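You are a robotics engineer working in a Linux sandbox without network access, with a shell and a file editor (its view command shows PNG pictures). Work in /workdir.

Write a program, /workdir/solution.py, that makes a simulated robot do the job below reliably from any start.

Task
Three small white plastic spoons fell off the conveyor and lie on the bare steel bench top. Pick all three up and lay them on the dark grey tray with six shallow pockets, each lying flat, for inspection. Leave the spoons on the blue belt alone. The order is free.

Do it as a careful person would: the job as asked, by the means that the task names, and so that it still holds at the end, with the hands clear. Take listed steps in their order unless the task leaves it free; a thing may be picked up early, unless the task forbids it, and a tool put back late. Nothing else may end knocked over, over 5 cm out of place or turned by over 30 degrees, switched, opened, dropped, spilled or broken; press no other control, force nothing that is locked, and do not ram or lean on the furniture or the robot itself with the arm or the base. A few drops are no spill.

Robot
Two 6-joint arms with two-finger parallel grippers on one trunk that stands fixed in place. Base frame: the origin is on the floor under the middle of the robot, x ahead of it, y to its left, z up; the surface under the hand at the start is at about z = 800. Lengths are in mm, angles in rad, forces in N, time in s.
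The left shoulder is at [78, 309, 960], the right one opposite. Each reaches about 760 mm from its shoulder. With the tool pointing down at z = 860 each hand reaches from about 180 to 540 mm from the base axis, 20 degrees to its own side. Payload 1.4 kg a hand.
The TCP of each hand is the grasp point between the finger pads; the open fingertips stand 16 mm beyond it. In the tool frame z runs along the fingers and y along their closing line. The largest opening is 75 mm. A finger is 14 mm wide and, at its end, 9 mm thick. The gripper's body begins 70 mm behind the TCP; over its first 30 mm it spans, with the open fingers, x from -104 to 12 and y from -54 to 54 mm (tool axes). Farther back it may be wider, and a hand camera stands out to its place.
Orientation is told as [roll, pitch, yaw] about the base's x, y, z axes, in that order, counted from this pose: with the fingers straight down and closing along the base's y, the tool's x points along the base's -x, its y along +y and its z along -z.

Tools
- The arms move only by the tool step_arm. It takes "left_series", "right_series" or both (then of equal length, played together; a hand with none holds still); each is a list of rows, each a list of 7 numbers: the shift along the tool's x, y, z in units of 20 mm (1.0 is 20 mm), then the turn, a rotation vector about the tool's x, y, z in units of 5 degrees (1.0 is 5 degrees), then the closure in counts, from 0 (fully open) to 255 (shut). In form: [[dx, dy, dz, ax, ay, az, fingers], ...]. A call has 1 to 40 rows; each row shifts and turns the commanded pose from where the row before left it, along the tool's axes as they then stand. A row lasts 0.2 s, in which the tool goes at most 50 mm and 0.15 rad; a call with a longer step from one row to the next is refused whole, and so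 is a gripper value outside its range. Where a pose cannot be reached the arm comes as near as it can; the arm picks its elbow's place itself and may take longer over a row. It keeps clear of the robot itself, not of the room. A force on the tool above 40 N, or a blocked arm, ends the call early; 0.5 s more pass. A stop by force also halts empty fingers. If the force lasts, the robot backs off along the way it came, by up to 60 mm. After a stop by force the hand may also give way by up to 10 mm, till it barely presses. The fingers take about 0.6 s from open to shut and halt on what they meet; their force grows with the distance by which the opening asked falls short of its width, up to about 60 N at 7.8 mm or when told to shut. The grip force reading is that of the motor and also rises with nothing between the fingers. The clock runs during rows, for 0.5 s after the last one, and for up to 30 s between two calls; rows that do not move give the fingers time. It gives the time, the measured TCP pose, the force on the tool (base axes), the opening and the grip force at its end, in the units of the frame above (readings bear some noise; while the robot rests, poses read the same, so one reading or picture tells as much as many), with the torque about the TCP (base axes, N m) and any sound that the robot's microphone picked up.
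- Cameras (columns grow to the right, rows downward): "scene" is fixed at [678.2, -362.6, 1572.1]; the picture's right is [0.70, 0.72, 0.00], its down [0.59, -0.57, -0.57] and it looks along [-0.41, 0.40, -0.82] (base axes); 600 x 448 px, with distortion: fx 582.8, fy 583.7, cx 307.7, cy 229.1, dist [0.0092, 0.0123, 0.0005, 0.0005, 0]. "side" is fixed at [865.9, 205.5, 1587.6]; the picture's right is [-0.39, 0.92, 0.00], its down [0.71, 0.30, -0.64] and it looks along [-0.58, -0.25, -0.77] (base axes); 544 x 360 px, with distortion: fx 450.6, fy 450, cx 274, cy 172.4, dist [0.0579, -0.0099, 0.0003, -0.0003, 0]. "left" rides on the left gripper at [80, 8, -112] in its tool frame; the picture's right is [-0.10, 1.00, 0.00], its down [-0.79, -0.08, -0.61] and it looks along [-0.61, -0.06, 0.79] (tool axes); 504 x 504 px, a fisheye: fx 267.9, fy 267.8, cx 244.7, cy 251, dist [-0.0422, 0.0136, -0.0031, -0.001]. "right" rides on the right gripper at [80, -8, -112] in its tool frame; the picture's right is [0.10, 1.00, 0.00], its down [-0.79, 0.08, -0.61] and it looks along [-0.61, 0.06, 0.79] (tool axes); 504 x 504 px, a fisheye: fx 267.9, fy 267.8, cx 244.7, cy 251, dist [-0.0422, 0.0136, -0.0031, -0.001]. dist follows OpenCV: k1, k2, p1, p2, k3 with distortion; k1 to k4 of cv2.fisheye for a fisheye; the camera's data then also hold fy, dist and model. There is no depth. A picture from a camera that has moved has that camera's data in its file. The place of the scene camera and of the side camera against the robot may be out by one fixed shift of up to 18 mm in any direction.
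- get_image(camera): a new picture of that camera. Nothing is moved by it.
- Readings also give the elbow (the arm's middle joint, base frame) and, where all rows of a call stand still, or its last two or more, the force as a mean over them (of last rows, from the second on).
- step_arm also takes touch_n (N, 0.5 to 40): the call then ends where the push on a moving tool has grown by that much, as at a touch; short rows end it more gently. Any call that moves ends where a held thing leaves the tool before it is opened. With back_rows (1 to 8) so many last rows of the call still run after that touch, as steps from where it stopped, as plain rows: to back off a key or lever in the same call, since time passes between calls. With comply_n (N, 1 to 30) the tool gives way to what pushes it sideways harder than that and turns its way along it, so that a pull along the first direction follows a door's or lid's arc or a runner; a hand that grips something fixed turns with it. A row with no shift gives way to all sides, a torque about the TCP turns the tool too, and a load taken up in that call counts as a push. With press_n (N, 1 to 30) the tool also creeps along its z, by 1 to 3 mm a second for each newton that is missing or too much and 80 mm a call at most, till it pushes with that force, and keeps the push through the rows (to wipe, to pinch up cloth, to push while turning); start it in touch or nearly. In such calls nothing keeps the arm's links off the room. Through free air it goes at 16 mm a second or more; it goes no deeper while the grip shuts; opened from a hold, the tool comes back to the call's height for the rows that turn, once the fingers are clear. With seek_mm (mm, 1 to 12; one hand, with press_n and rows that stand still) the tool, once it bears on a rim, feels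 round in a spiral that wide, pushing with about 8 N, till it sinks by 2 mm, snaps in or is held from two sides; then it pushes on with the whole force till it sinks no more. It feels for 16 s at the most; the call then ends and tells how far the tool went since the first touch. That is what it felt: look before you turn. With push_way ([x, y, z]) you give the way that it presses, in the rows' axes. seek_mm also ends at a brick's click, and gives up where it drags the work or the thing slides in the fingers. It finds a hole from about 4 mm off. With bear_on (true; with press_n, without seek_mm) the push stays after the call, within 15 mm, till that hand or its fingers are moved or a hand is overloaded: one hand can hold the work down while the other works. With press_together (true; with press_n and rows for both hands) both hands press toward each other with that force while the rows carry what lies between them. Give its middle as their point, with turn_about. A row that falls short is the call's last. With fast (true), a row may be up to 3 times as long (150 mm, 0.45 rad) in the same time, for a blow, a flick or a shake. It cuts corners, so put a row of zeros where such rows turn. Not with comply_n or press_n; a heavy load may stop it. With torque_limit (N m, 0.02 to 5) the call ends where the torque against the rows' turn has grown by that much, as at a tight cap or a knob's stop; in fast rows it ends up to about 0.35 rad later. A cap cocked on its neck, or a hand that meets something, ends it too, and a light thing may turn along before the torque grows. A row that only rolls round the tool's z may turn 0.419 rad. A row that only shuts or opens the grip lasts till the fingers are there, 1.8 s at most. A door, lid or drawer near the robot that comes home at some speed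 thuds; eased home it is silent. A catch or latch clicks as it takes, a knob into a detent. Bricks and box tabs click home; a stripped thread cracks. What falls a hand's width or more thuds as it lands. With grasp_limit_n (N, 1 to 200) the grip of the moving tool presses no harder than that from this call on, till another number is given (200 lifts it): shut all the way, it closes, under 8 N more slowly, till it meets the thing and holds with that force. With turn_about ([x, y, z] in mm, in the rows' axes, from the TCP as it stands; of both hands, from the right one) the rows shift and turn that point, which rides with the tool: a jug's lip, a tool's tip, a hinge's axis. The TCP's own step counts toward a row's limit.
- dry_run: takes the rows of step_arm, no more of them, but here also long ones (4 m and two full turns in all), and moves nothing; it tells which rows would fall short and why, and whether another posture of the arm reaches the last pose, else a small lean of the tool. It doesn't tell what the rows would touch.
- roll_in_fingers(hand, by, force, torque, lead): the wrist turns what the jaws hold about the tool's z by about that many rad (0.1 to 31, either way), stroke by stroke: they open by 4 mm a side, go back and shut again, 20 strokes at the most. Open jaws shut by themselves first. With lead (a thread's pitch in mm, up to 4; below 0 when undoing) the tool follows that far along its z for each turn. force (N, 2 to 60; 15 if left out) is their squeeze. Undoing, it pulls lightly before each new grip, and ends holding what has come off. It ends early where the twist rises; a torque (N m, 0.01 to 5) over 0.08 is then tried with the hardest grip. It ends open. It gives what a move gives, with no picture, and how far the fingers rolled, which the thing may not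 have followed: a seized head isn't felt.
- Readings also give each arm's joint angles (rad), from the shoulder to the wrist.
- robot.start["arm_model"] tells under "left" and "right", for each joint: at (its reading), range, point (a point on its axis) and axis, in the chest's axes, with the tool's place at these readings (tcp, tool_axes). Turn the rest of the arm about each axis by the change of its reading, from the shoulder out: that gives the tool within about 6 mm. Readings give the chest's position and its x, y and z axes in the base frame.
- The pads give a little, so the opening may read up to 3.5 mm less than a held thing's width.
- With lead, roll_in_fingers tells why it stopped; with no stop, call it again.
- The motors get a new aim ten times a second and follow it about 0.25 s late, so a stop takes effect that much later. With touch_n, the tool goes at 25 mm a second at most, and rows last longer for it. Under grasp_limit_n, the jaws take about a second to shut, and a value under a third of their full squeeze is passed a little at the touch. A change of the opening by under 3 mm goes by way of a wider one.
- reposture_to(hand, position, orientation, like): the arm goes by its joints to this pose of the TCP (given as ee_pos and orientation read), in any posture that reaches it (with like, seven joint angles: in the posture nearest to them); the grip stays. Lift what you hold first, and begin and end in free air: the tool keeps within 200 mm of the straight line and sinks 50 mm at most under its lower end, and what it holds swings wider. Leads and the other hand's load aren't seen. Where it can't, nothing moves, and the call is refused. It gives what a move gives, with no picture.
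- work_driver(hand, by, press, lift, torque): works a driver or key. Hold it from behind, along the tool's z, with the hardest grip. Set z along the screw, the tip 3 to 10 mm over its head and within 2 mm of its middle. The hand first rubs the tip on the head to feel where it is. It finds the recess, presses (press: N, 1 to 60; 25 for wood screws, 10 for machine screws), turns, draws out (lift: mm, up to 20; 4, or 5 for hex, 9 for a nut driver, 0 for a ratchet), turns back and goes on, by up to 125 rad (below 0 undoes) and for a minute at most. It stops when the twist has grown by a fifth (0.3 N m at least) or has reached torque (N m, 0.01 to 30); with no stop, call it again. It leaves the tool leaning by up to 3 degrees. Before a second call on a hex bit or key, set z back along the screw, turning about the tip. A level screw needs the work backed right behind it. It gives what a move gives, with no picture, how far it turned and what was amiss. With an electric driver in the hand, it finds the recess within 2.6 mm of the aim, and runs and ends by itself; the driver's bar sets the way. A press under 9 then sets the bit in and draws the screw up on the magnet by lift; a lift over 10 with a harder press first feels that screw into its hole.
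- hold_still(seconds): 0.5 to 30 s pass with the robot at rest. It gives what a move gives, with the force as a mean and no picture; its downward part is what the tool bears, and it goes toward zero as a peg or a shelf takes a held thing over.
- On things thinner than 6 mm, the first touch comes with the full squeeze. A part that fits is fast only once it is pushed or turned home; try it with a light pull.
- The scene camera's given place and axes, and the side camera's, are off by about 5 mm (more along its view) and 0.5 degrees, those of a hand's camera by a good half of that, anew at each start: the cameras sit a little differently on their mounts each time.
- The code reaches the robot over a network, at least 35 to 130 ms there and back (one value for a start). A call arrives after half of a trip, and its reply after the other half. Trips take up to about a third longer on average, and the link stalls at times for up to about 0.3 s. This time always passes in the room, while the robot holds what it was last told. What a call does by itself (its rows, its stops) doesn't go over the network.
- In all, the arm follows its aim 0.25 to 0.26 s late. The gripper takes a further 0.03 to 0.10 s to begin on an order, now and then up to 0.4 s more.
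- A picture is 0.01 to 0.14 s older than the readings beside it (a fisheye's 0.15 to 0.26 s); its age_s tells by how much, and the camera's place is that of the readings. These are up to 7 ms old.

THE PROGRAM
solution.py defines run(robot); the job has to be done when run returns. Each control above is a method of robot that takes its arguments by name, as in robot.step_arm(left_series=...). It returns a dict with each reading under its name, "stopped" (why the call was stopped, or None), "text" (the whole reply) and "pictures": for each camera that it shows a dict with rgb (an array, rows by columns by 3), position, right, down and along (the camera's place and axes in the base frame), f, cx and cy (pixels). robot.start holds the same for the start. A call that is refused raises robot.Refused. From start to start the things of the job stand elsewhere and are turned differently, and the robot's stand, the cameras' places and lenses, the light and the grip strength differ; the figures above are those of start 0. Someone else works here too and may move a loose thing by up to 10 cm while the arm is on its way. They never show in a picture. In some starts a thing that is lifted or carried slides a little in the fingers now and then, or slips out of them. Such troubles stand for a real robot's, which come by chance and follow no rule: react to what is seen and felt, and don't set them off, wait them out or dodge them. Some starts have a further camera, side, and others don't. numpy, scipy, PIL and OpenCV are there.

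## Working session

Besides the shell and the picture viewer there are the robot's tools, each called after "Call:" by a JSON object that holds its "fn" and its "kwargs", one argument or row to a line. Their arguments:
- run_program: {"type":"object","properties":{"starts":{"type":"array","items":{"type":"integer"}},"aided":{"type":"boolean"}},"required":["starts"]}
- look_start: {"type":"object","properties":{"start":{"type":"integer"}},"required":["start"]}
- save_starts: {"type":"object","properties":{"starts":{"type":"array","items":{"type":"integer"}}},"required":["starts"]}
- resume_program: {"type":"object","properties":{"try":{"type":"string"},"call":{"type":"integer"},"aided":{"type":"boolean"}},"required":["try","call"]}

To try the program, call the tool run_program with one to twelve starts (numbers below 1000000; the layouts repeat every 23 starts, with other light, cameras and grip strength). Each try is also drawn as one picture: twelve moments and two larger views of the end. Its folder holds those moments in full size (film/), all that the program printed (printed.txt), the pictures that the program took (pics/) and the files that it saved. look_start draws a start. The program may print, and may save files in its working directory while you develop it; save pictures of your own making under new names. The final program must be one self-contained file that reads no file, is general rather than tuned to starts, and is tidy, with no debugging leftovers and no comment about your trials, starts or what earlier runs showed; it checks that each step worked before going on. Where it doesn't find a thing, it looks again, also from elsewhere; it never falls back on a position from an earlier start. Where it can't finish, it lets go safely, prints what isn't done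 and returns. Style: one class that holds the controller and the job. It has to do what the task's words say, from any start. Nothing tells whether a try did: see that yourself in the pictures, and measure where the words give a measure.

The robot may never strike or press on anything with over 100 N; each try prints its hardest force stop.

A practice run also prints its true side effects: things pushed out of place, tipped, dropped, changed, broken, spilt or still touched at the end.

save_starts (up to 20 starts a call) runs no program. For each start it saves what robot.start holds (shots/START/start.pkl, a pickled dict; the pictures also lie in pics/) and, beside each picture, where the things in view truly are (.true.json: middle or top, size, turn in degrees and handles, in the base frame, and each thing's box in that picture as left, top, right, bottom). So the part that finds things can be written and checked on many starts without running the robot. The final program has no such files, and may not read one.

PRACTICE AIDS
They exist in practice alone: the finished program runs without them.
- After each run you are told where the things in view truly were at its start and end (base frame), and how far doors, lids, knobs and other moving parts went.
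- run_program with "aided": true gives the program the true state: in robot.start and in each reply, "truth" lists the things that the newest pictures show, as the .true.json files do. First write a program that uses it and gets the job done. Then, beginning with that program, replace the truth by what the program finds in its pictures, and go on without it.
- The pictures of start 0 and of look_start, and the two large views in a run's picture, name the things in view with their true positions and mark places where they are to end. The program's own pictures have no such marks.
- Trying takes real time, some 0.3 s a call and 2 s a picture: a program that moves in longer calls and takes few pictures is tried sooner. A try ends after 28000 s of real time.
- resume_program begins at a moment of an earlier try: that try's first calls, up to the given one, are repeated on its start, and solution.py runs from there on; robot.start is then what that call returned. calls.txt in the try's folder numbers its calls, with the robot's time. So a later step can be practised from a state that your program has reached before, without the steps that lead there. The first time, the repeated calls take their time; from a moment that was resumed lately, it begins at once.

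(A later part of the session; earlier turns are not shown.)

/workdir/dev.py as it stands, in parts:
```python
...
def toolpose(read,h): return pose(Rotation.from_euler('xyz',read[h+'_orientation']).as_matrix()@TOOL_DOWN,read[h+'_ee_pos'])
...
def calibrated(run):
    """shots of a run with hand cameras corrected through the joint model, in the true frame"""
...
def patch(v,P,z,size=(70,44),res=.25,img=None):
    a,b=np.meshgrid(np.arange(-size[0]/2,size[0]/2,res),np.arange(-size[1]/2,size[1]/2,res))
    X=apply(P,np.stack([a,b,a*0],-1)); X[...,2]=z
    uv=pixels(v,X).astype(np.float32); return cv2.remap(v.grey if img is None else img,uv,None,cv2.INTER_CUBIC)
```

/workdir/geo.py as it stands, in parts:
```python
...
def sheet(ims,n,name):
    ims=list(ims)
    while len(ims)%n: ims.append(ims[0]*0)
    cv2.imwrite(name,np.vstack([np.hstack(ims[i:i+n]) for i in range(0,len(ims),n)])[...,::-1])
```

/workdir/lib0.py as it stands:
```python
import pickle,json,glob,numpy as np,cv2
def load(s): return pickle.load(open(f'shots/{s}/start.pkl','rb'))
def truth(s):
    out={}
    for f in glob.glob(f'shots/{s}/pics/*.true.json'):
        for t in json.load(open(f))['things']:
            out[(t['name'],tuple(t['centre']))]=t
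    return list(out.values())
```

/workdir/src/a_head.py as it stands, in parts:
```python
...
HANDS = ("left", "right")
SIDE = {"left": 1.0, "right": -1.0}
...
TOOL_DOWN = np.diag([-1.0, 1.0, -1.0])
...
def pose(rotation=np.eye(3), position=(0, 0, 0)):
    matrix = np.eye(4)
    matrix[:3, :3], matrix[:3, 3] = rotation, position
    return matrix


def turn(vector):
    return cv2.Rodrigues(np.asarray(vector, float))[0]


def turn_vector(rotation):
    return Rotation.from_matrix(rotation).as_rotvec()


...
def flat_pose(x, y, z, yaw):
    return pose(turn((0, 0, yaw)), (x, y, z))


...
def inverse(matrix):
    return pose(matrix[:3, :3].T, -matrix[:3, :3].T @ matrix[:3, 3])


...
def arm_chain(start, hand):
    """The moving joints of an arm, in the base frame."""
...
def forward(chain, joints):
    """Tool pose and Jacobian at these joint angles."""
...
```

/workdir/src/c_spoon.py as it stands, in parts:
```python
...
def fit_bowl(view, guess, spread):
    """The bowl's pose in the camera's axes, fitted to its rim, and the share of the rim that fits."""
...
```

```bash
cd /workdir; sed -n 80,400p layouts.txt | grep -E "^[0-9]|plastic spoon|sample tray|catch" | awk '{$1=$1};1' | sed -E "s/\['scene.*\] \[([0-9.-]+, [0-9.-]+), [0-9.]+\] \[([0-9.-]+, [0-9.-]+), [0-9.]+\] \[.*//; s/\[52.0, 26.0, 6.0\]//; s/\[152.0, 124.0, 11.0\]//; s/\[370.0, 201.0, 50.0\]//; s/\.0//g" | cut -c1-60 | paste -sd' ' | fold -w 4000; cat exp2.py; python -c "
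import pickle
d=pickle.load(open('shots/0/start.pkl','rb'))
print(d['arm_model']); print(d.keys()); print({k:v for k,v in d['pictures']['left'].items() if k!='rgb'})"
```

```text
plastic spoon [279, -71, 803]  -65 0 sample tray [416, -67, 805]  -13 0 8  catch tray [604, -121, 825]  -90 0 plastic spoon [414, 90, 803]  -123 0 plastic spoon [470, -67, 803]  92 0 plastic spoon [341, -268, 803]  109 0 plastic spoon [717, -109, 903]  -125 180 sample tray [269, 64, 805]  77 0 9  catch tray [704, -171, 825]  -90 0 plastic spoon [400, 232, 803]  168 0 plastic spoon [455, -257, 803]  -62 0 plastic spoon [391, -315, 803]  -61 0 sample tray [377, -71, 805]  88 0 10  catch tray [654, -121, 825]  -90 0 plastic spoon [422, 236, 803]  69 0 plastic spoon [358, -78, 803]  90 0 plastic spoon [343, -238, 803]  87 0 sample tray [363, 57, 805]  172 0 11  catch tray [654, -121, 825]  -90 0 plastic spoon [410, 226, 803]  -15 0 plastic spoon [321, -155, 803]  22 0 plastic spoon [322, -257, 803]  -73 0 sample tray [398, 6, 805]  116 0 12  catch tray [654, -71, 825]  -90 0 plastic spoon [502, 173, 803]  58 0 plastic spoon [321, -105, 803]  56 0 plastic spoon [378, -223, 803]  -161 0 sample tray [373, 40, 805]  -2 0 13  catch tray [654, -71, 825]  -90 0 plastic spoon [317, 291, 803]  -99 0 plastic spoon [340, -209, 803]  59 0 plastic spoon [285, -120, 803]  -132 0 sample tray [342, 67, 805]  157 0 14  catch tray [704, -121, 825]  -90 0 plastic spoon [341, 210, 803]  -131 0 plastic spoon [528, -102, 803]  105 0 plastic spoon [387, -236, 803]  12 0 sample tray [381, -8, 805]  -33 0 15  catch tray [654, -121, 825]  -90 0 plastic spoon [332, 113, 803]  -24 0 plastic spoon [461, -191, 803]  -39 0 plastic spoon [337, -204, 803]  -159 0 sample tray [357, -36, 805]  135 0 16  catch tray [704, -171, 825]  -90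 0 plastic spoon [527, 224, 803]  16 0 plastic spoon [431, -288, 803]  -114 0 plastic spoon [338, -137, 803]  134 0 sample tray [503, -108, 805]  6 0 17  catch tray [604, -171, 825]  -90 0 plastic spoon [350, 135, 803]  110 0 plastic spoon [271, -306, 803]  97 0 plastic spoon [287, -172, 803]  -98 0 sample tray [323, -30, 805]  73 0 18  catch tray [654, -171, 825]  -90 0 plastic spoon [403, 229, 803]  -117 0 plastic spoon [497, -137, 803]  -25 0 plastic spoon [360, -236, 803]  -114 0 sample tray [387, -1, 805]  -10 0 19  catch tray [654, -71, 825]  -90 0 plastic spoon [425, 184, 803]  -87 0 plastic spoon [348, -238, 803]  -129 0 plastic spoon [408, -53, 803]  88 0 sample tray [405, 70, 805]  -7 0 20  catch tray [654, -171, 825]  -90 0 plastic spoon [573, 139, 803]  -156 0 plastic spoon [486, -189, 803]  -20 0 plastic spoon [364, -284, 803]  148 0 sample tray [386, 27, 805]  179 0 21  catch tray [654, -171, 825]  -90 0 plastic spoon [361, 173, 803]  -115 0 plastic spoon [487, -250, 803]  5 0 plastic spoon [381, -271, 803]  16 0 plastic spoon [767, -159, 903]  -125 180 sample tray [348, -52, 805]  -92 0 22  catch tray [604, -121, 825]  -90 0 plastic spoon [466, 128, 803]  -168 0 plastic spoon [399, -224, 803]  -157 0 plastic spoon [325, -260, 803]  146 0 plastic spoon [717, -109, 903]  -125 180 sample tray [295, 11, 805]  141 0
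import numpy as np, math
from scipy.spatial.transform import Rotation as Rot
R0=np.diag([-1.,1,-1])
def rot(rpy): return Rot.from_euler('xyz',rpy).as_matrix()@R0
def rodr(v):
    import cv2
    return cv2.Rodrigues(np.asarray(v,float))[0]
class Arm:
    def __init__(s,start,h):
        m=start['arm_model'][h]; k=[i for i,a in enumerate(m['axis']) if np.linalg.norm(a)>.5]; s.k=k
        A=np.array(start['chest axes']).T; c=np.array(start['chest position'])
        s.at=np.array(m['at'])[k]; s.rng=np.array(m['range'])[k]
        s.pt=np.array(m['point'])[k]@A.T+c; s.ax=np.array(m['axis'])[k]@A.T
        s.ax/=np.linalg.norm(s.ax,axis=1)[:,None]
        s.tcp=A@m['tcp']+c; s.R=A@np.array(m['tool_axes']).T
    def fk(s,q):
        R=np.eye(3); t=np.zeros(3); P=[];X=[]
        for i in range(6):
            P.append(R@s.pt[i]+t); X.append(R@s.ax[i])
            Q=rodr(s.ax[i]*(q[i]-s.at[i])); t=t+R@(s.pt[i]-Q@s.pt[i]); R=R@Q
        p=R@s.tcp+t; P=np.array(P);X=np.array(X)
        return p,R@s.R,np.vstack([np.cross(X,p-P).T,X.T])
    def ik(s,p,R,q=None):
        q=s.at.copy() if q is None else np.array(q)
        W=np.array([1,1,1,200,200,200.])
        for _ in range(60):
            a,B,J=s.fk(q); e=np.r_[p-a,Rot.from_matrix(R@B.T).as_rotvec()]*W
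            if np.linalg.norm(e)<.1: break
            J=J*W[:,None]; d=np.linalg.solve(J.T@J+100*np.eye(6),J.T@e)
            q=np.clip(q+d*min(1,.4/abs(d).max()),s.rng[:,0],s.rng[:,1])
        return q,np.linalg.norm(e)
def tool(yaw,lean=0.,roll=0.):
    return Rot.from_euler('xyz',[roll,-lean,yaw]).as_matrix()@R0
def reach(arm,p,yaw,lean):
    base=arm.pt[0]; az=math.atan2(p[1]-base[1],p[0]-base[0])
    if abs(yaw-az)>2.4: return None
    q=arm.at.copy(); 
    a0=math.atan2(*(arm.pt[3]-base)[1::-1]); q[0]+=(az-a0)*arm.ax[0][2]
    q[1:]=[.7,2.0,.7,1.57,np.clip((yaw-az)*arm.ax[5][2],-2,2)]
    q,e=arm.ik(np.array(p,float),tool(yaw,lean),q)
    if e>1 or q[2]>2.85 or abs(q[5])>1.95: return None
    return q
from scipy.spatial.transform import Rotation as Rot
class X:
    def __init__(s,robot):
        s.r=robot; s.last=robot.start; s.log=[('start',robot.start)]
        s.cmd={h:[np.array(s.last[h+'_ee_pos']),rot(s.last[h+'_orientation'])] for h in('left','right')}
        s.g={'left':0,'right':0}
    def pose(s,h): return np.array(s.last[h+'_ee_pos']),rot(s.last[h+'_orientation'])
    def note(s,tag,h,o):
        s.log.append((tag,o))
        if h+'_ee_pos' in o:
            s.last=o
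            if o['stopped']: print(tag,o['stopped'])
    def go(s,h,p,R=None,g=None,step=30,tag='go',hold=0,**kw):
        p0,R0_=s.cmd[h]; R=R0_ if R is None else R; p=np.array(p,float)
        if g is not None: s.g[h]=g
        rv=Rot.from_matrix(R0_.T@R).as_rotvec()
        n=max(1,math.ceil(np.linalg.norm(p-p0)/step),math.ceil(np.linalg.norm(rv)/0.14))
        rows=[];Rc=R0_
        for i in range(n):
            rows.append(list(Rc.T@(p-p0)/n/20)+list(np.degrees(rv/n)/5)+[s.g[h]])
            Rc=Rc@Rot.from_rotvec(rv/n).as_matrix()
        rows+=[[0]*6+[s.g[h]]]*hold
        rows=[[float(v) for v in r] for r in rows]
        o=s.r.step_arm(**{h+'_series':rows},**kw)
        s.cmd[h]=[p,R]; s.note(tag,h,o); return o
    def pic(s,c,tag='pic'):
        o=s.r.get_image(camera=c); s.log.append((tag,o)); return o
    def save(s): pickle.dump(s.log,open('log.pkl','wb'))
import pickle
def best(A,h,c,yaw,z,leans):
    for l in leans:
        o=[]
        for k in(-2,-1,0,1,2):
            y=yaw+k*math.pi
            q=reach(A[h],[c[0],c[1],z],y,math.radians(l))
            if q is not None and reach(A[h],[c[0],c[1],z+70],y,math.radians(l)) is not None: o.append((abs(q[5]),y))
        if o: return min(o)[1],math.radians(l)
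def run(robot):
    x=X(robot); A={h:Arm(robot.start,h) for h in('left','right')}
    rng=np.random.default_rng(int(abs(robot.start['left_ee_pos'][1]*10)))
    try:
        T=robot.start['truth']
        sp=[t for t in T if t['name']=='plastic spoon' and t['centre'][2]<820]
        tr=[t for t in T if t['name']=='sample tray'][0]
        sg={'left':1,'right':-1}
        def via(h,p,y,l):
            p0,R=x.cmd[h]; y0=math.atan2(-R[0,1],R[1,1])
            if abs(y0-y)>2: x.go(h,(p0+p)/2,tool((y0+y)/2,l/2),step=40)
            x.go(h,p,tool(y,l),step=40,hold=1)
        for h in A: x.go(h,[260,330*sg[h],990],tool(0),step=40,g=100,hold=1); x.pic(h,'park')
        x.pic('scene','park')
        if 'side' in robot.start['pictures']: x.pic('side','park')
        y=math.radians(tr['yaw']); u=np.array([math.cos(y),math.sin(y)]); v=np.array([-u[1],u[0]])
        pk=[tr['centre'][:2]+u*i*36.5+v*j*37 for i in(-1,1) for j in(-1,0,1)]
        for h in A:
            via(h,np.array([310,110*sg[h],990]),0,0); x.pic(h,'survey')
            for t in sp:
                c=t['centre']
                if (c[1]>-20)!=(h=='left'): continue
                b=best(A,h,c,math.radians(t['yaw']),830,[int(rng.choice([0,0,10,20])),10,20,25])
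                if b is None: continue
                via(h,np.array([c[0],c[1],900]),*b); x.pic(h,'spoon')
                via(h,np.array([c[0],c[1],840]),*b); x.pic(h,'spoon')
                via(h,np.array([c[0],c[1],900]),*b)
            n=0
            for i in rng.permutation(6):
                b=best(A,h,pk[i],y,840,[[0,20][n],10,20,25])
                if b is None: continue
                via(h,np.array([*pk[i],910]),*b); x.pic(h,'tray')
                via(h,np.array([*pk[i],850]),*b); x.pic(h,'tray')
                via(h,np.array([*pk[i],910]),*b)
                n+=1
                if n==2: break
            via(h,np.array([260,330*sg[h],990]),0,0)
    finally: x.save()
{'left': {'at': [-0.4585, 0.10943, 0.0, 1.76715, 1.261, 1.5769, -0.45396], 'range': [[-2.58309, 3.01942], [-1.53589, 2.05949], [0.0, 0.0], [0.03491, 3.05433], [-1.53589, 1.53589], [0.03491, 3.10669], [-2.05949, 2.05949]], 'point': [[60.0, 300.0, -40.9], [77.9, 308.8, 0.0], [77.9, 308.8, 0.0], [103.8, 321.6, 262.4], [329.5, 433.0, 245.9], [365.2, 450.6, 172.1], [329.8, 433.4, 136.6]], 'axis': [[0.0, 0.0, -1.0], [-0.4427, 0.8967, 0.0], [0.0, 0.0, 0.0], [-0.4427, 0.8967, 0.0], [-0.4427, 0.8967, 0.0], [0.8967, 0.4427, 0.004], [-0.0009, -0.0072, 1.0]], 'slides': [False, False, False, False, False, False, False], 'tcp': [285.9, 434.2, 5.6], 'tool_axes': [[-1.0, -0.0046, -0.001], [-0.0046, 1.0, 0.0072], [0.0009, 0.0072, -1.0]]}, 'right': {'at': [0.30473, 0.26512, 0.0, 1.57551, 1.30359, 1.56347, 0.30299], 'range': [[-2.58309, 3.01942], [-1.53589, 2.05949], [0.0, 0.0], [0.03491, 3.05433], [-1.53589, 1.53589], [0.03491, 3.10669], [-2.05949, 2.05949]], 'point': [[60.0, -300.0, -40.9], [79.1, -294.0, 0.0], [79.1, -294.0, 0.0], [145.1, -273.2, 254.8], [385.6, -197.5, 247.3], [423.1, -185.8, 173.2], [385.2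, -197.4, 138.0]], 'axis': [[0.0, 0.0, 1.0], [-0.3001, 0.9539, 0.0], [0.0, 0.0, 0.0], [-0.3001, 0.9539, 0.0], [-0.3001, 0.9539, 0.0], [-0.9539, -0.3001, 0.0027], [-0.0047, 0.0062, -1.0]], 'slides': [False, False, False, False, False, False, False], 'tcp': [340.6, -196.7, 7.2], 'tool_axes': [[-1.0, -0.0018, 0.0047], [-0.0018, 1.0, 0.0062], [-0.0047, 0.0062, -1.0]]}}
dict_keys(['stopped', 'text', 'clock', 'left_ee_pos', 'left_orientation', 'left_ft_force', 'left_ft_torque', 'left_grip_width', 'left_grasp_force', 'left_joint angles', 'left_elbow', 'right_ee_pos', 'right_orientation', 'right_ft_force', 'right_ft_torque', 'right_grip_width', 'right_grasp_force', 'right_joint angles', 'right_elbow', 'chest position', 'chest axes', 'pictures', 'arm_model'])
{'position': array([ 205.8,  440.9, 1077.1]), 'right': array([0.0915, 0.9958, 0.0064]), 'down': array([ 0.7865, -0.0761,  0.6129]), 'along': array([ 0.6108, -0.0511, -0.7901]), 'f': 267.9, 'cx': 244.7, 'cy': 251.0, 'fy': 267.8, 'dist': array([-0.0422,  0.0136, -0.0031, -0.001 ]), 'model': 'fisheye', 'age_s': 0.197}
```

View /workdir/start0/pics/000_scene.png

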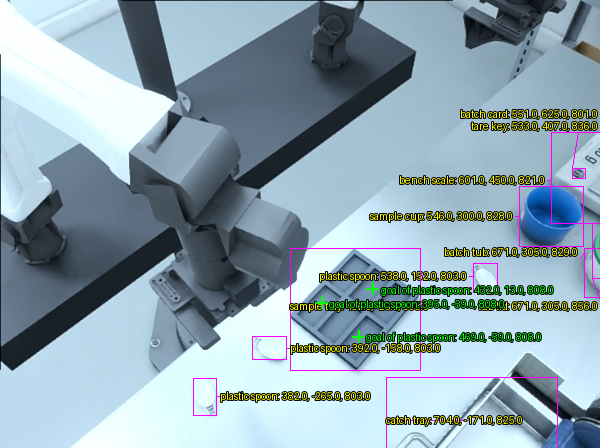

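```bash
cd /workdir; ls runs/004_start2 runs/004_start2/pics runs/003_start0/pics runs/005_start2/pics; cat runs/003_start0/printed.txt | cut -c1-260; ls v | tail -30
```

```text
runs/003_start0/pics:
000_left.json
000_left.png
000_right.json
000_right.png
000_scene.json
000_scene.png
000_side.json
000_side.png
002_right.json
002_right.png
005_right.json
005_right.png
007_right.json
007_right.png
010_right.json
010_right.png
025_right.json
025_right.png
028_right.json
028_right.png
031_right.json
031_right.png
032_scene.json
032_scene.png

runs/004_start2:
calls.txt
film
film.png
log.pkl
pics
printed.txt
solution.py

runs/004_start2/pics:
000_left.json
000_left.png
000_right.json
000_right.png
000_scene.json
000_scene.png
000_side.json
000_side.png
002_left.json
002_left.png
004_right.json
004_right.png
005_scene.json
005_scene.png
006_side.json
006_side.png
008_left.json
008_left.png
010_left.json
010_left.png
013_left.json
013_left.png
016_left.json
016_left.png
018_left.json
018_left.png
022_left.json
022_left.png
024_left.json
024_left.png
029_right.json
029_right.png
032_right.json
032_right.png
034_right.json
034_right.png
039_right.json
039_right.png
041_right.json
041_right.png
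045_right.json
045_right.png
047_right.json
047_right.png
051_right.json
051_right.png
053_right.json
053_right.png

runs/005_start2/pics:
000_left.json
000_left.png
000_right.json
000_right.png
000_scene.json
000_scene.png
000_side.json
000_side.png
005_right.json
005_right.png
007_right.json
007_right.png
009_right.json
009_right.png
012_right.json
012_right.png
014_right.json
014_right.png
016_right.json
016_right.png
018_right.json
018_right.png
021_right.json
021_right.png
023_right.json
023_right.png
025_right.json
025_right.png
027_right.json
027_right.png
030_right.json
030_right.png
032_right.json
032_right.png
034_right.json
034_right.png
037_right.json
037_right.png
039_right.json
039_right.png
041_right.json
041_right.png
044_right.json
044_right.png
dict_keys(['stopped', 'text', 'clock', 'left_ee_pos', 'left_orientation', 'left_ft_force', 'left_ft_torque', 'left_grip_width', 'left_grasp_force', 'left_joint angles', 'left_elbow', 'right_ee_pos', 'right_orientation', 'right_ft_force', 'right_ft_torque', 'ri
[{'name': 'plastic spoon', 'centre': [538.0, 152.0, 803.0], 'size': [52.0, 26.0, 6.0], 'yaw': -21.0, 'tilt': 0, 'foot_top_z': [800.0, 806.0]}, {'name': 'sample tray', 'centre': [432.0, -23.0, 805.0], 'size': [152.0, 124.0, 11.0], 'yaw': -85.0, 'tilt': 0, 'foot
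go t 1.4 cmd [ 382. -265.  920.] pos [380.4, -263.9, 924.2] rpy [0.003, -0.01, -0.291] F [-3.2, 0.9, 0.2] w 74.9 0.1 stop None []
clock: 1.4
left_ee_pos: [286.0, 434.0, 965.7]
left_orientation: [0.007, -0.001, 0.004]
left_ft_force: [0.1, 0.0, -0.7]
left_ft_torque: [0.03, 0.05, 0.02]
left_grip_width: 75.0
left_grasp_force: 0.1
left_joint angles: [-0.457, 0.11, 0.0, 1.766, 1.262, 1.578, -0.454]
left_elbow: [102.8, 324.4, 1219.9]
right_ee_pos: [380.4, -263.9, 924.2]
right_orientation: [0.003, -0.01, -0.291]
right_ft_force: [-3.2, 0.9, 0.2]
right_ft_torque: [-0.02, 0.02, 0.07]
right_grip_width: 74.9
right_grasp_force: 0.1
right_joint angles: [0.065, 0.354, 0.0, 1.625, 1.148, 1.571, 0.356]
right_elbow: [172.4, -293.2, 1206.1]
right joints allow a turn about the tool's z of: [1.745, -2.443]
chest position: [-0.0, 0.0, 960.1]
chest axes: [[1.0, 0.0, 0.0], [0.0, 1.0, 0.0], [0.0, 0.0, 1.0]]
dict_keys(['stopped', 'text', 'clock', 'left_ee_pos', 'left_orientation', 'left_ft_force', 'left_ft_torque', 'left_grip_width', 'left_grasp_force', 'left_joint angles', 'left_elbow', 'right_ee_pos', 'right_orientation', 'right_ft_force', 'right_ft_torque', 'ri
taken
dict_keys(['stopped', 'text', 'taken', 'truth', 'pictures'])
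go t 2.2 cmd [ 382. -265.  920.] pos [380.4, -264.0, 924.2] rpy [0.003, -0.01, -0.291] F [-0.7, -0.5, 1.7] w 74.9 0.0 stop None []
go t 3.8 cmd [ 382. -265.  920.] pos [380.1, -263.8, 923.4] rpy [0.003, -0.009, -0.291] F [-0.9, -0.8, 1.3] w 46.1 0.0 stop None []
go t 4.8 cmd [ 382. -265.  870.] pos [383.5, -264.9, 874.2] rpy [0.003, -0.011, -0.295] F [1.4, 0.3, 1.9] w 46.1 0.0 stop None []
go t 5.6 cmd [ 382. -265.  845.] pos [383.3, -264.9, 848.9] rpy [0.004, -0.007, -0.295] F [-0.3, 0.8, 2.7] w 46.1 0.0 stop None []
go t 6.4 cmd [ 383. -264.  845.] pos [382.9, -263.8, 847.9] rpy [0.002, -0.005, -0.295] F [-4.0, -0.1, 1.4] w 46.1 0.0 stop None []
go t 7.1 cmd [ 384. -263.  845.] pos [383.1, -263.9, 845.9] rpy [0.0, 0.002, -0.295] F [-4.8, -0.5, 0.0] w 46.1 0.0 stop None []
go t 7.9 cmd [ 385. -262.  845.] pos [383.8, -263.1, 846.3] rpy [0.0, -0.002, -0.298] F [-3.3, -0.1, -0.4] w 46.1 0.0 stop None []
go t 8.6 cmd [ 386. -261.  845.] pos [384.5, -262.3, 846.6] rpy [0.002, -0.002, -0.298] F [-4.4, -0.3, -0.4] w 46.1 0.0 stop None []
go t 9.4 cmd [ 385. -262.  845.] pos [384.6, -263.0, 846.7] rpy [0.002, -0.002, -0.3] F [-3.7, 0.0, -0.1] w 46.1 0.1 stop None []
go t 10.1 cmd [ 384. -263.  845.] pos [384.6, -262.9, 846.6] rpy [0.002, -0.002, -0.3] F [-1.8, 0.2, 0.1] w 46.1 0.1 stop None []
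go t 10.9 cmd [ 383. -264.  845.] pos [384.6, -263.4, 846.6] rpy [0.002, -0.003, -0.3] F [0.3, 0.6, 0.7] w 46.1 0.0 stop None []
go t 11.6 cmd [ 382. -265.  845.] pos [384.0, -263.6, 846.1] rpy [0.0, -0.002, -0.3] F [1.3, -0.3, 0.2] w 46.1 0.0 stop None []
go t 12.4 cmd [ 381. -266.  845.] pos [380.8, -264.1, 844.4] rpy [-0.002, 0.005, -0.302] F [3.6, 0.6, 0.6] w 46.1 0.1 stop None []
go t 13.1 cmd [ 380. -267.  845.] pos [379.9, -265.5, 843.8] rpy [-0.004, 0.009, -0.302] F [0.7, -0.7, 0.1] w 46.1 0.0 stop None []
go t 13.8 cmd [ 382. -265.  845.] pos [379.9, -265.0, 843.9] rpy [-0.003, 0.009, -0.3] F [-0.4, 0.7, -1.1] w 46.1 0.1 stop None []
go t 17.0 cmd [ 382. -265.  800.] pos [384.6, -264.6, 816.6] rpy [0.003, -0.009, -0.3] F [3.8, -0.3, 0.0] w 46.1 0.1 stop stopped in row 13 (right hand): the force on the tool changed by as much as was asked; the commanded pose now lies on the row's line, as f
clock: 17.0
left_ee_pos: [286.0, 434.0, 965.7]
left_orientation: [0.007, 0.0, 0.004]
left_ft_force: [0.1, 0.7, 0.0]
left_ft_torque: [0.04, 0.01, 0.01]
left_grip_width: 75.0
left_grasp_force: 0.0
left_joint angles: [-0.457, 0.11, 0.0, 1.766, 1.262, 1.578, -0.454]
left_elbow: [102.8, 324.4, 1219.9]
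right_ee_pos: [384.6, -264.6, 816.6]
right_orientation: [0.003, -0.009, -0.3]
right_ft_force: [3.8, -0.3, 0.0]
right_ft_torque: [-0.02, 0.08, 0.03]
right_grip_width: 46.1
right_grasp_force: 0.1
right_joint angles: [0.061, 0.517, 0.0, 1.847, 0.77, 1.571, 0.361]
right_elbow: [209.8, -288.3, 1190.4]
right joints allow a turn about the tool's z of: [1.745, -2.443]
chest position: [-0.0, 0.0, 960.1]
chest axes: [[1.0, 0.0, 0.0], [0.0, 1.0, 0.0], [0.0, 0.0, 1.0]]
stopped in row 13 (right hand): the force on the tool changed by as much as was asked; the commanded pose now lies on the row's line, as far along as the tool got
go t 18.2 cmd [ 384.6 -264.6  816.6] pos [383.0, -264.4, 816.8] rpy [0.002, -0.002, -0.3] F [-0.7, -0.3, 0.5] w 46.1 0.1 stop None []
go t 21.1 cmd [ 384.6 -264.6  816.6] pos [382.9, -264.6, 816.7] rpy [0.0, -0.002, -0.298] F [2.0, -0.3, 1.1] w 25.4 7.7 stop None []
clock: 21.1
left_ee_pos: [285.9, 434.0, 965.6]
left_orientation: [0.007, 0.0, 0.004]
left_ft_force: [0.5, -0.8, 0.3]
left_mean force: [-0.2, 0.02, -0.07]
left_ft_torque: [-0.03, -0.02, 0.06]
left_grip_width: 75.0
left_grasp_force: 0.2
left_joint angles: [-0.457, 0.11, 0.0, 1.766, 1.262, 1.578, -0.454]
left_elbow: [102.8, 324.4, 1219.9]
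right_ee_pos: [382.9, -264.6, 816.7]
right_orientation: [0.0, -0.002, -0.298]
right_ft_force: [2.0, -0.3, 1.1]
right_mean force: [1.59, 0.03, 0.51]
right_ft_torque: [0.01, 0.04, 0.0]
right_grip_width: 25.4
right_grasp_force: 7.7
right_joint angles: [0.061, 0.517, 0.0, 1.847, 0.777, 1.571, 0.36]
right_elbow: [211.7, -294.0, 1187.4]
right joints allow a turn about the tool's z of: [1.745, -2.443]
chest position: [-0.0, 0.0, 960.1]
chest axes: [[1.0, 0.0, 0.0], [0.0, 1.0, 0.0], [0.0, 0.0, 1.0]]
go t 22.2 cmd [ 384.6 -264.6  866.6] pos [382.4, -265.4, 861.2] rpy [-0.004, 0.01, -0.3] F [-5.3, 0.0, -2.0] w 25.4 7.6 stop None []
a.png
b.png
right0.png
right1.png
scene0.png
scene1.png
```

```bash
cd /workdir; python -c "
import cv2,numpy as np
ims=[cv2.imread(f'runs/003_start0/pics/{n:03d}_right.png') for n in (5,7,10,25,28,31)]
cv2.imwrite('v/a.png',np.vstack([np.hstack(ims[:3]),np.hstack(ims[3:])]))"
```

```text
(no output)
```

View /workdir/v/a.png

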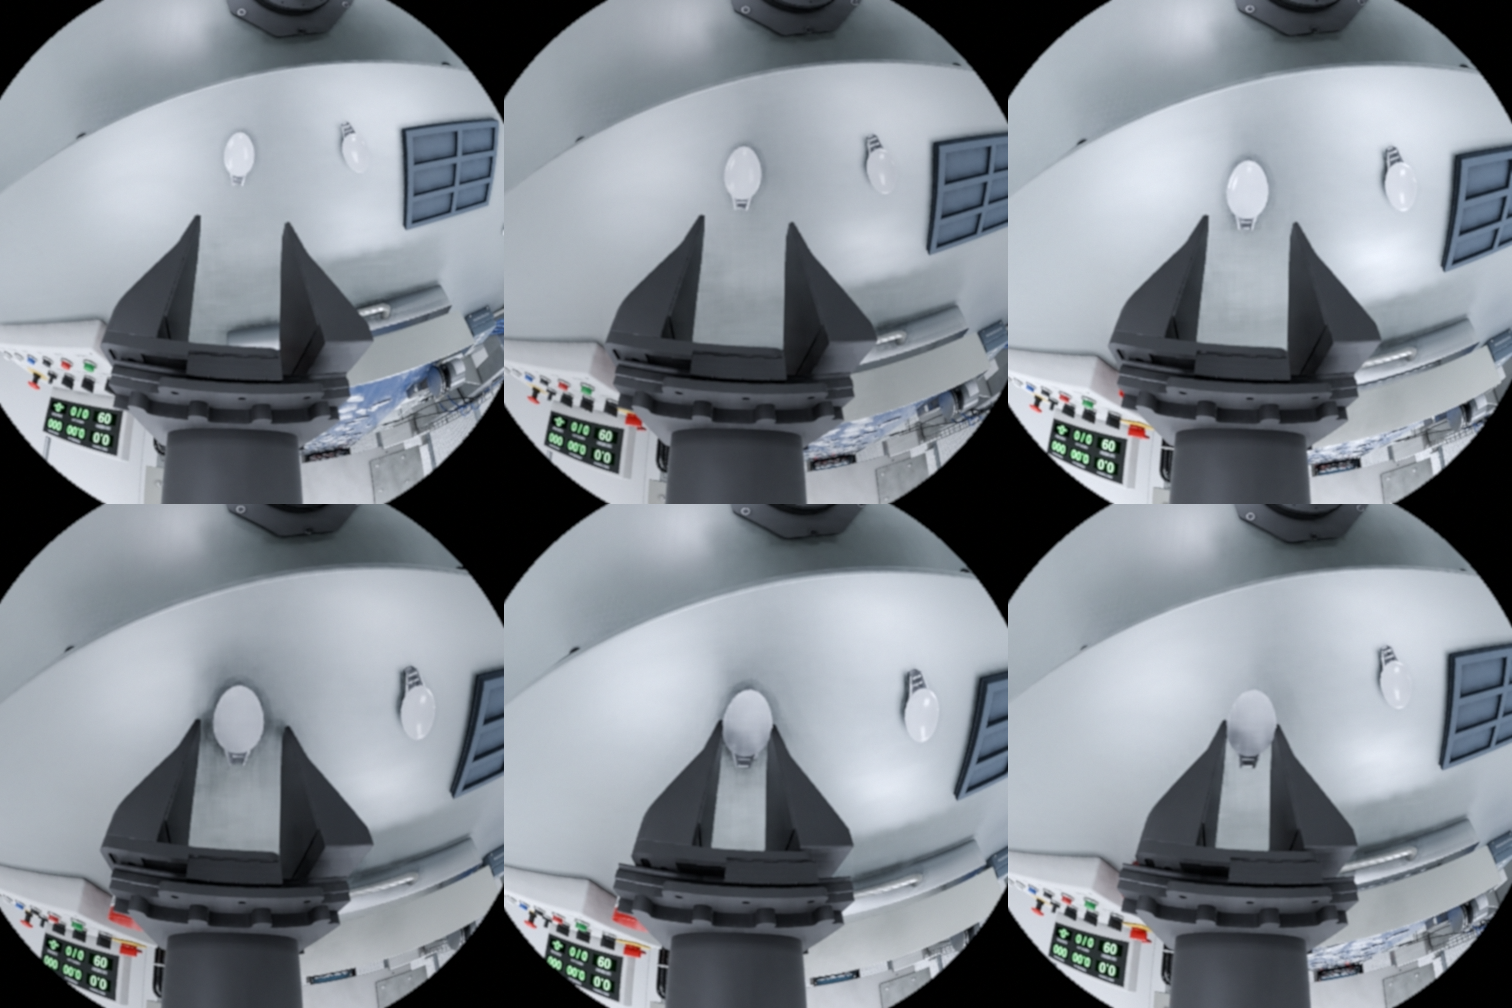

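```bash
cd /workdir; cat src/a_head.py > solution.py; cat >> solution.py <<'EOF'

import pickle
def readpose(r,h): return pose(Rotation.from_euler('xyz',r[h+'_orientation']).as_matrix()@TOOL_DOWN,r[h+'_ee_pos'])
def diff(a,b): return np.r_[a[:3,3]-b[:3,3],turn_vector(a[:3,:3]@b[:3,:3].T)]
def run(robot):
    r=robot.start; ch={h:arm_chain(r,h) for h in HANDS}; cmd={h:readpose(r,h) for h in HANDS}; L=[]
    rng=np.random.default_rng(1)
    def go(T,tag,hold=0):
        nonlocal r
        n=max(max(1,math.ceil(np.linalg.norm(diff(T[h],cmd[h])[:3])/35),math.ceil(np.linalg.norm(diff(T[h],cmd[h])[3:])/.13)) for h in T)
        S={}
        for h in T:
            d=diff(T[h],cmd[h])/n; R=cmd[h][:3,:3]; rows=[]
            for i in range(n):
                rows.append([*map(float,R.T@d[:3]/20),*map(float,np.degrees(R.T@d[3:])/5),100]); R=turn(d[3:])@R
            S[h+'_series']=rows+[[0]*6+[100]]*hold; cmd[h]=T[h]
        p=r; r=robot.step_arm(**S)
        for h in T:
            q=np.array(r[h+'_joint angles'])[ch[h].used]; J=forward(ch[h],q)[1]
            L.append(dict(h=h,tag=tag,q=q,dq=q-np.array(p[h+'_joint angles'])[ch[h].used],lag=np.linalg.solve(J,diff(cmd[h],readpose(r,h))),e=diff(cmd[h],readpose(r,h)),fk=diff(forward(ch[h],q)[0],readpose(r,h)),F=r[h+'_ft_force']))
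        if r['stopped']: print(r['stopped'])
    go({h:pose(TOOL_DOWN,(280,300*SIDE[h],990)) for h in HANDS},'park')
    for k,(p,lean) in enumerate([((300,170,900),0),((430,170,900),0),((520,130,900),.2)]):
        B={h:pose(turn((0,-lean,0))@TOOL_DOWN,np.array(p)*(1,SIDE[h],1)) for h in HANDS}
        go(B,'to',2)
        J={h:forward(ch[h],np.array(r[h+'_joint angles'])[ch[h].used])[1] for h in HANDS}
        for i in range(24):
            T={}
            for h in HANDS:
                d=J[h]@(rng.uniform(-1,1,6)*[.015,.02,.03,.04,.04,.04]); T[h]=pose(turn(d[3:])@B[h][:3,:3],B[h][:3,3]+d[:3])
            go(T,k,0)
            if i%6==0: go(T,'still',1)
    pickle.dump(L,open('log.pkl','wb'))
EOF
```

```text
(no output)
```

Call:
{"fn": "run_program", "kwargs": {
  "starts": [0,9,20],
  "aided": true
}}

```text
start 0: the program ran to its end; ended at 74 s after 88 calls; force stops 0; side effects: none; picture: runs/006_start0/film.png
truly, at the start (base frame, mm): plastic spoon middle [538.0, 152.0, 803.0], turned -21.0 degrees; sample tray middle [432.0, -23.0, 805.0], turned -85.0 degrees; plastic spoon middle [382.0, -265.0, 803.0], turned 163.0 degrees; plastic spoon middle [392.0, -158.0, 803.0], turned 15.0 degrees; tare key middle [533.0, 407.0, 836.0], slid to -0.0 (shut 0.0, open 2.0); sample cup middle [546.0, 300.0, 828.0], turned -90.0 degrees; bench scale middle [601.0, 450.0, 821.0], turned -90.0 degrees; batch card middle [551.0, 625.0, 801.0], turned -86.0 degrees; catch tray middle [704.0, -171.0, 825.0], turned -90.0 degrees; tub lid middle [671.0, 305.0, 856.0], turned -90.0 degrees; scrap cup middle [625.0, -485.0, 828.0], turned -90.0 degrees; batch tub middle [671.0, 305.0, 829.0], turned -90.0 degrees
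truly, at the end (base frame, mm): plastic spoon middle [538.0, 152.0, 803.0], turned -21.0 degrees; sample tray middle [432.0, -23.0, 805.0], turned -85.0 degrees; plastic spoon middle [382.0, -265.0, 803.0], turned 163.0 degrees; plastic spoon middle [392.0, -158.0, 803.0], turned 15.0 degrees; sample cup middle [546.0, 300.0, 828.0], turned -90.0 degrees; catch tray middle [704.0, -171.0, 825.0], turned -90.0 degrees; tub lid middle [671.0, 305.0, 856.0], turned -90.0 degrees; batch tub middle [671.0, 305.0, 829.0], turned -90.0 degrees; measuring wheel middle [765.0, -6.0, 932.0], turned to -0.0 degrees (shut 0.0, open 360.0); encoder arm middle [781.0, 31.0, 929.0], turned to -0.0 degrees (shut 0.0, open 100.0); tare key middle [533.0, 407.0, 836.0], slid to -0.0 (shut 0.0, open 2.0); plastic spoon middle [817.0, -159.0, 903.0], turned -125.0 degrees; bench scale middle [601.0, 450.0, 821.0], turned -90.0 degrees; plastic spoon middle [861.0, -221.0, 907.0], turned 76.0 degrees; plastic spoon middle [867.0, -246.0, 904.0], turned 1.0 degrees; scrap cup middle [625.0, -485.0, 828.0], turned -90.0 degrees
truly, parts that move: tare key slides from 0 (shut) to 2 (open) mm: -0 at the start, -0 to -0 on the way, -0 at the end; measuring wheel turns from 0 (shut) to 360 (open) degrees: -0 at the start, -0 to -0 on the way, -0 at the end; encoder arm turns from 0 (shut) to 100 (open) degrees: -0 at the start, -0 to -0 on the way, -0 at the end

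start 9: the program ran to its end; ended at 84 s after 88 calls; force stops 0; side effects: none; picture: runs/006_start9/film.png
truly, at the start (base frame, mm): plastic spoon middle [400.0, 232.0, 803.0], turned 168.0 degrees; sample tray middle [377.0, -71.0, 805.0], turned 88.0 degrees; plastic spoon middle [455.0, -257.0, 803.0], turned -62.0 degrees; plastic spoon middle [391.0, -315.0, 803.0], turned -61.0 degrees; scrap cup middle [625.0, -485.0, 828.0], turned -90.0 degrees; catch tray middle [704.0, -171.0, 825.0], turned -90.0 degrees; sample cup middle [591.0, 300.0, 828.0], turned -90.0 degrees
truly, at the end (base frame, mm): plastic spoon middle [400.0, 232.0, 803.0], turned 168.0 degrees; sample tray middle [377.0, -71.0, 805.0], turned 88.0 degrees; plastic spoon middle [455.0, -257.0, 803.0], turned -62.0 degrees; plastic spoon middle [391.0, -315.0, 803.0], turned -61.0 degrees; sample cup middle [591.0, 300.0, 828.0], turned -90.0 degrees; catch tray middle [704.0, -171.0, 825.0], turned -90.0 degrees; tub lid middle [716.0, 305.0, 856.0], turned -90.0 degrees; batch tub middle [716.0, 305.0, 829.0], turned -90.0 degrees; measuring wheel middle [765.0, -6.0, 932.0], turned to -0.0 degrees (shut 0.0, open 360.0); encoder arm middle [781.0, 31.0, 929.0], turned to -0.0 degrees (shut 0.0, open 100.0); tare key middle [578.0, 407.0, 836.0], slid to -0.0 (shut 0.0, open 2.0); plastic spoon middle [817.0, -159.0, 903.0], turned -125.0 degrees; bench scale middle [646.0, 450.0, 821.0], turned -90.0 degrees; plastic spoon middle [861.0, -221.0, 907.0], turned 76.0 degrees; plastic spoon middle [867.0, -246.0, 904.0], turned 1.0 degrees; scrap cup middle [625.0, -485.0, 828.0], turned -90.0 degrees
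truly, parts that move: tare key slides from 0 (shut) to 2 (open) mm: -0 at the start, -0 to -0 on the way, -0 at the end; measuring wheel turns from 0 (shut) to 360 (open) degrees: -0 at the start, -0 to -0 on the way, -0 at the end; encoder arm turns from 0 (shut) to 100 (open) degrees: -0 at the start, -0 to -0 on the way, -0 at the end

start 20: the program ran to its end; ended at 84 s after 88 calls; force stops 0; side effects: none; picture: runs/006_start20/film.png
truly, at the start (base frame, mm): plastic spoon middle [573.0, 139.0, 803.0], turned -156.0 degrees; sample tray middle [386.0, 27.0, 805.0], turned 179.0 degrees; plastic spoon middle [486.0, -189.0, 803.0], turned -20.0 degrees; plastic spoon middle [364.0, -284.0, 803.0], turned 148.0 degrees; tare key middle [562.0, 439.0, 836.0], slid to -0.0 (shut 0.0, open 2.0); sample cup middle [575.0, 332.0, 828.0], turned -90.0 degrees; bench scale middle [630.0, 482.0, 821.0], turned -90.0 degrees; catch tray middle [654.0, -171.0, 825.0], turned -90.0 degrees; batch card middle [580.0, 657.0, 801.0], turned -86.0 degrees
truly, at the end (base frame, mm): plastic spoon middle [573.0, 139.0, 803.0], turned -156.0 degrees; sample tray middle [386.0, 27.0, 805.0], turned 179.0 degrees; plastic spoon middle [486.0, -189.0, 803.0], turned -20.0 degrees; plastic spoon middle [364.0, -284.0, 803.0], turned 148.0 degrees; catch tray middle [654.0, -171.0, 825.0], turned -90.0 degrees; sample cup middle [575.0, 332.0, 828.0], turned -90.0 degrees; encoder arm middle [731.0, 31.0, 929.0], turned to -0.0 degrees (shut 0.0, open 100.0); measuring wheel middle [715.0, -6.0, 932.0], turned to -0.0 degrees (shut 0.0, open 360.0); plastic spoon middle [767.0, -159.0, 903.0], turned -125.0 degrees; tub lid middle [700.0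, 337.0, 856.0], turned -90.0 degrees; batch tub middle [700.0, 337.0, 829.0], turned -90.0 degrees; plastic spoon middle [811.0, -221.0, 907.0], turned 76.0 degrees; plastic spoon middle [817.0, -246.0, 904.0], turned 1.0 degrees; tare key middle [562.0, 439.0, 836.0], slid to -0.0 (shut 0.0, open 2.0); plastic spoon middle [858.0, -164.0, 903.0], turned -62.0 degrees; plastic spoon middle [821.0, -286.0, 903.0], turned 115.0 degrees
truly, parts that move: tare key slides from 0 (shut) to 2 (open) mm: -0 at the start, -0 to -0 on the way, -0 at the end; start button slides from 0 (shut) to 4 (open) mm: -0 at the start, -0 to -0 on the way, -0 at the end; measuring wheel turns from 0 (shut) to 360 (open) degrees: -0 at the start, -0 to -0 on the way, -0 at the end; encoder arm turns from 0 (shut) to 100 (open) degrees: -0 at the start, -0 to -0 on the way, -0 at the end
```

```bash
cd /workdir; cat > t11.py <<'EOF'
import pickle,numpy as np,cv2
np.set_printoptions(linewidth=200,suppress=True,precision=1)
W=260;H=200;rows=[]
for s in (0,9,20):
  L=pickle.load(open(f'runs/006_start{s}/log.pkl','rb'))
  for h in('left','right'):
    ims=[]
    for j in range(6):
        im=np.full((H,W,3),255,np.uint8); cv2.line(im,(W//2,0),(W//2,H),(180,)*3); cv2.line(im,(0,H//2),(W,H//2),(180,)*3); cv2.rectangle(im,(0,0),(W-1,H-1),(0,0,0))
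        for t in(-.02,-.01,.01,.02): cv2.line(im,(0,int(H/2-t*3500)),(W,int(H/2-t*3500)),(230,)*3)
        for o in L:
            if o['h']==h and o['tag'] in(0,1,2): cv2.circle(im,(int(W/2+o['dq'][j]*2000),int(H/2-o['lag'][j]*3500)),2,[(255,0,0),(0,160,0),(0,0,255)][o['tag']],-1)
        ims.append(im)
    rows.append(np.hstack(ims))
    print(s,h,'still drift mrad',1e3*np.abs([o['dq'] for o in L if o['h']==h and o['tag']=='still']).max(0),'fk',np.abs([o['fk'] for o in L if o['h']==h]).max(0)*[1,1,1,1e3,1e3,1e3])
cv2.imwrite('v/a.png',np.vstack(rows))
EOF
python t11.py
```

```text
0 left still drift mrad [2. 2. 1. 6. 2. 4.] fk [0.5 0.6 0.8 2.2 3.4 3.2]
0 right still drift mrad [2. 2. 2. 2. 2. 0.] fk [0.5 0.8 0.7 2.2 2.4 2.2]
9 left still drift mrad [2. 2. 3. 2. 2. 2.] fk [0.7 0.6 0.8 2.7 3.6 2.2]
9 right still drift mrad [4. 2. 4. 3. 2. 2.] fk [0.7 0.7 0.7 2.  3.2 2.8]
20 left still drift mrad [2. 4. 5. 2. 3. 3.] fk [0.7 0.9 0.7 2.3 2.7 3.3]
20 right still drift mrad [2. 2. 4. 3. 3. 2.] fk [0.6 0.7 0.5 2.2 3.1 2.7]
```

View /workdir/v/a.png

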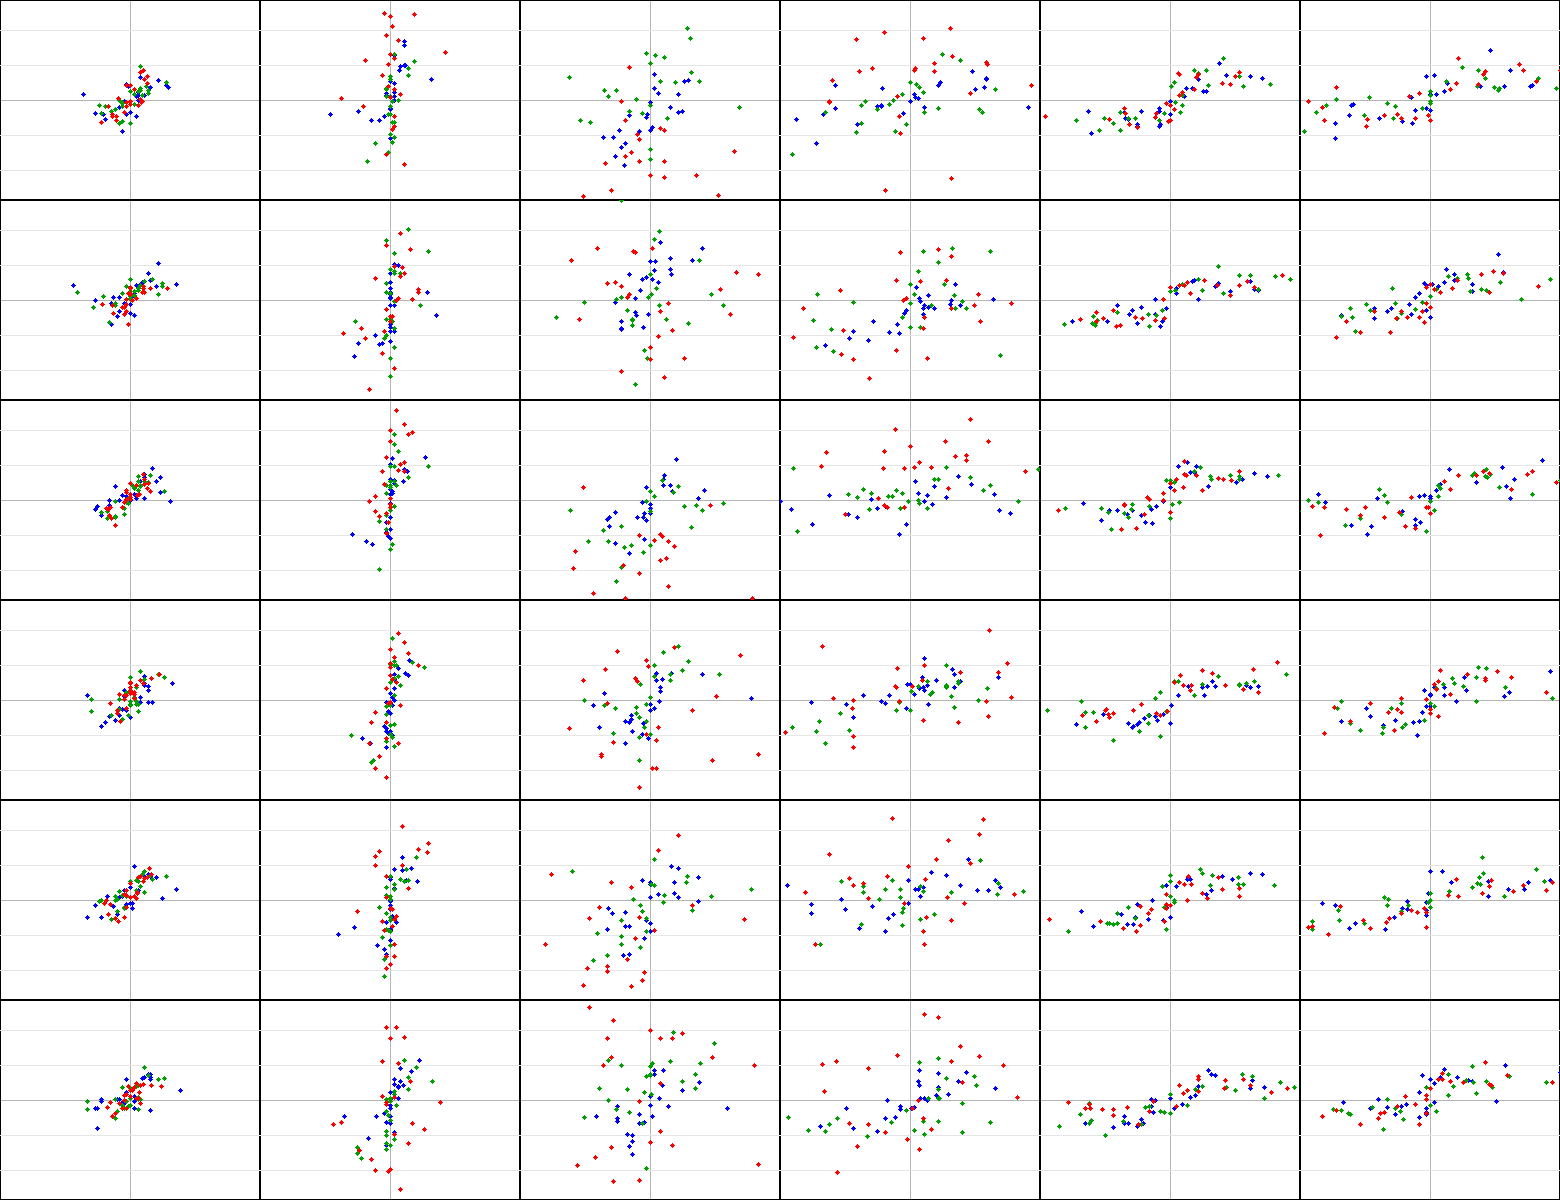

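```bash
cd /workdir; cat t10.py; cat > t12.py <<'EOF'
exec(open('dev.py').read())
R=[]
for run in sorted(glob.glob('runs/004_start*')):
    for s in calibrated(run):
        if s['tag']!='spoon': continue
        v=s['view']; T=toolpose(s['read'],s['cam'])
        for t in s['truth'] or []:
            if t['name']!='plastic spoon' or t['centre'][2]>820: continue
            P=flat_pose(*t['centre'][:2],805.5,math.radians(t['yaw']))@flat_pose(5,0,0,0)
            if gap(P,T)>30: continue
            f,q=fit_bowl(v,inverse(v.pose)@P,(4,4,.3,.01,.01,.3))
            R.append((run,v,f,q,T[2,3]))
pickle.dump(R,open('close.pkl','wb')); print(len(R))
ims=[]
for run,v,f,q,z in R:
    p=patch(v,v.pose@f,805,(76,36),.4); p=np.clip((p-np.median(p))*2.5+150,0,255).astype(np.uint8); p=cv2.cvtColor(p,cv2.COLOR_GRAY2RGB)
    cv2.putText(p,f'{run[14:]} {z:.0f} {q:.2f}',(2,10),0,.35,(255,0,0)); ims.append(p)
sheet(ims,8,'v/a.png')
EOF
python t12.py
```

```text
import pickle,numpy as np,cv2
from geo import sheet
R=pickle.load(open('rec.pkl','rb'))
for name,sel in [('scene',lambda r:r['cam']=='scene'),('side',lambda r:r['cam']=='side'),('hand<230',lambda r:r['cam'] in('left','right') and r['dist']<230),('hand<400',lambda r:r['cam'] in('left','right') and 230<=r['dist']<400),('handfar',lambda r:r['cam'] in('left','right') and r['dist']>=400)]:
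    T=[r for r in R if sel(r) and r['true']]; F=[r for r in R if sel(r) and not r['true']]
    print(name,len(T),'score pct',np.percentile([r['sc'] for r in T],[0,5,10,25,50]).round(2),'q',np.percentile([r['q'] for r in T],[0,5,10,25,50]).round(2),'flip',sum(abs(r['dy'])>90 for r in T),'dy',np.percentile([abs((r['dy']+90)%180-90) for r in T],[50,90,100]).round(1),'false',np.sort([r['sc'] for r in F])[::-1][:10].round(2))
def lab(r):
    im=r['im'].copy(); cv2.putText(im,f"{r['sc']:.2f} q{r['q']:.2f} {r['cam'][:2]} {r['dist']:.0f}",(2,12),0,.4,(255,0,0)); return im
T=sorted([r for r in R if r['true'] and (r['dist']<400 or r['cam']=='scene')],key=lambda r:r['sc'])[:20]; F=sorted([r for r in R if not r['true']],key=lambda r:-r['sc'])[:20]
sheet([lab(r) for r in T+F],10,'v/a.png')
46
```

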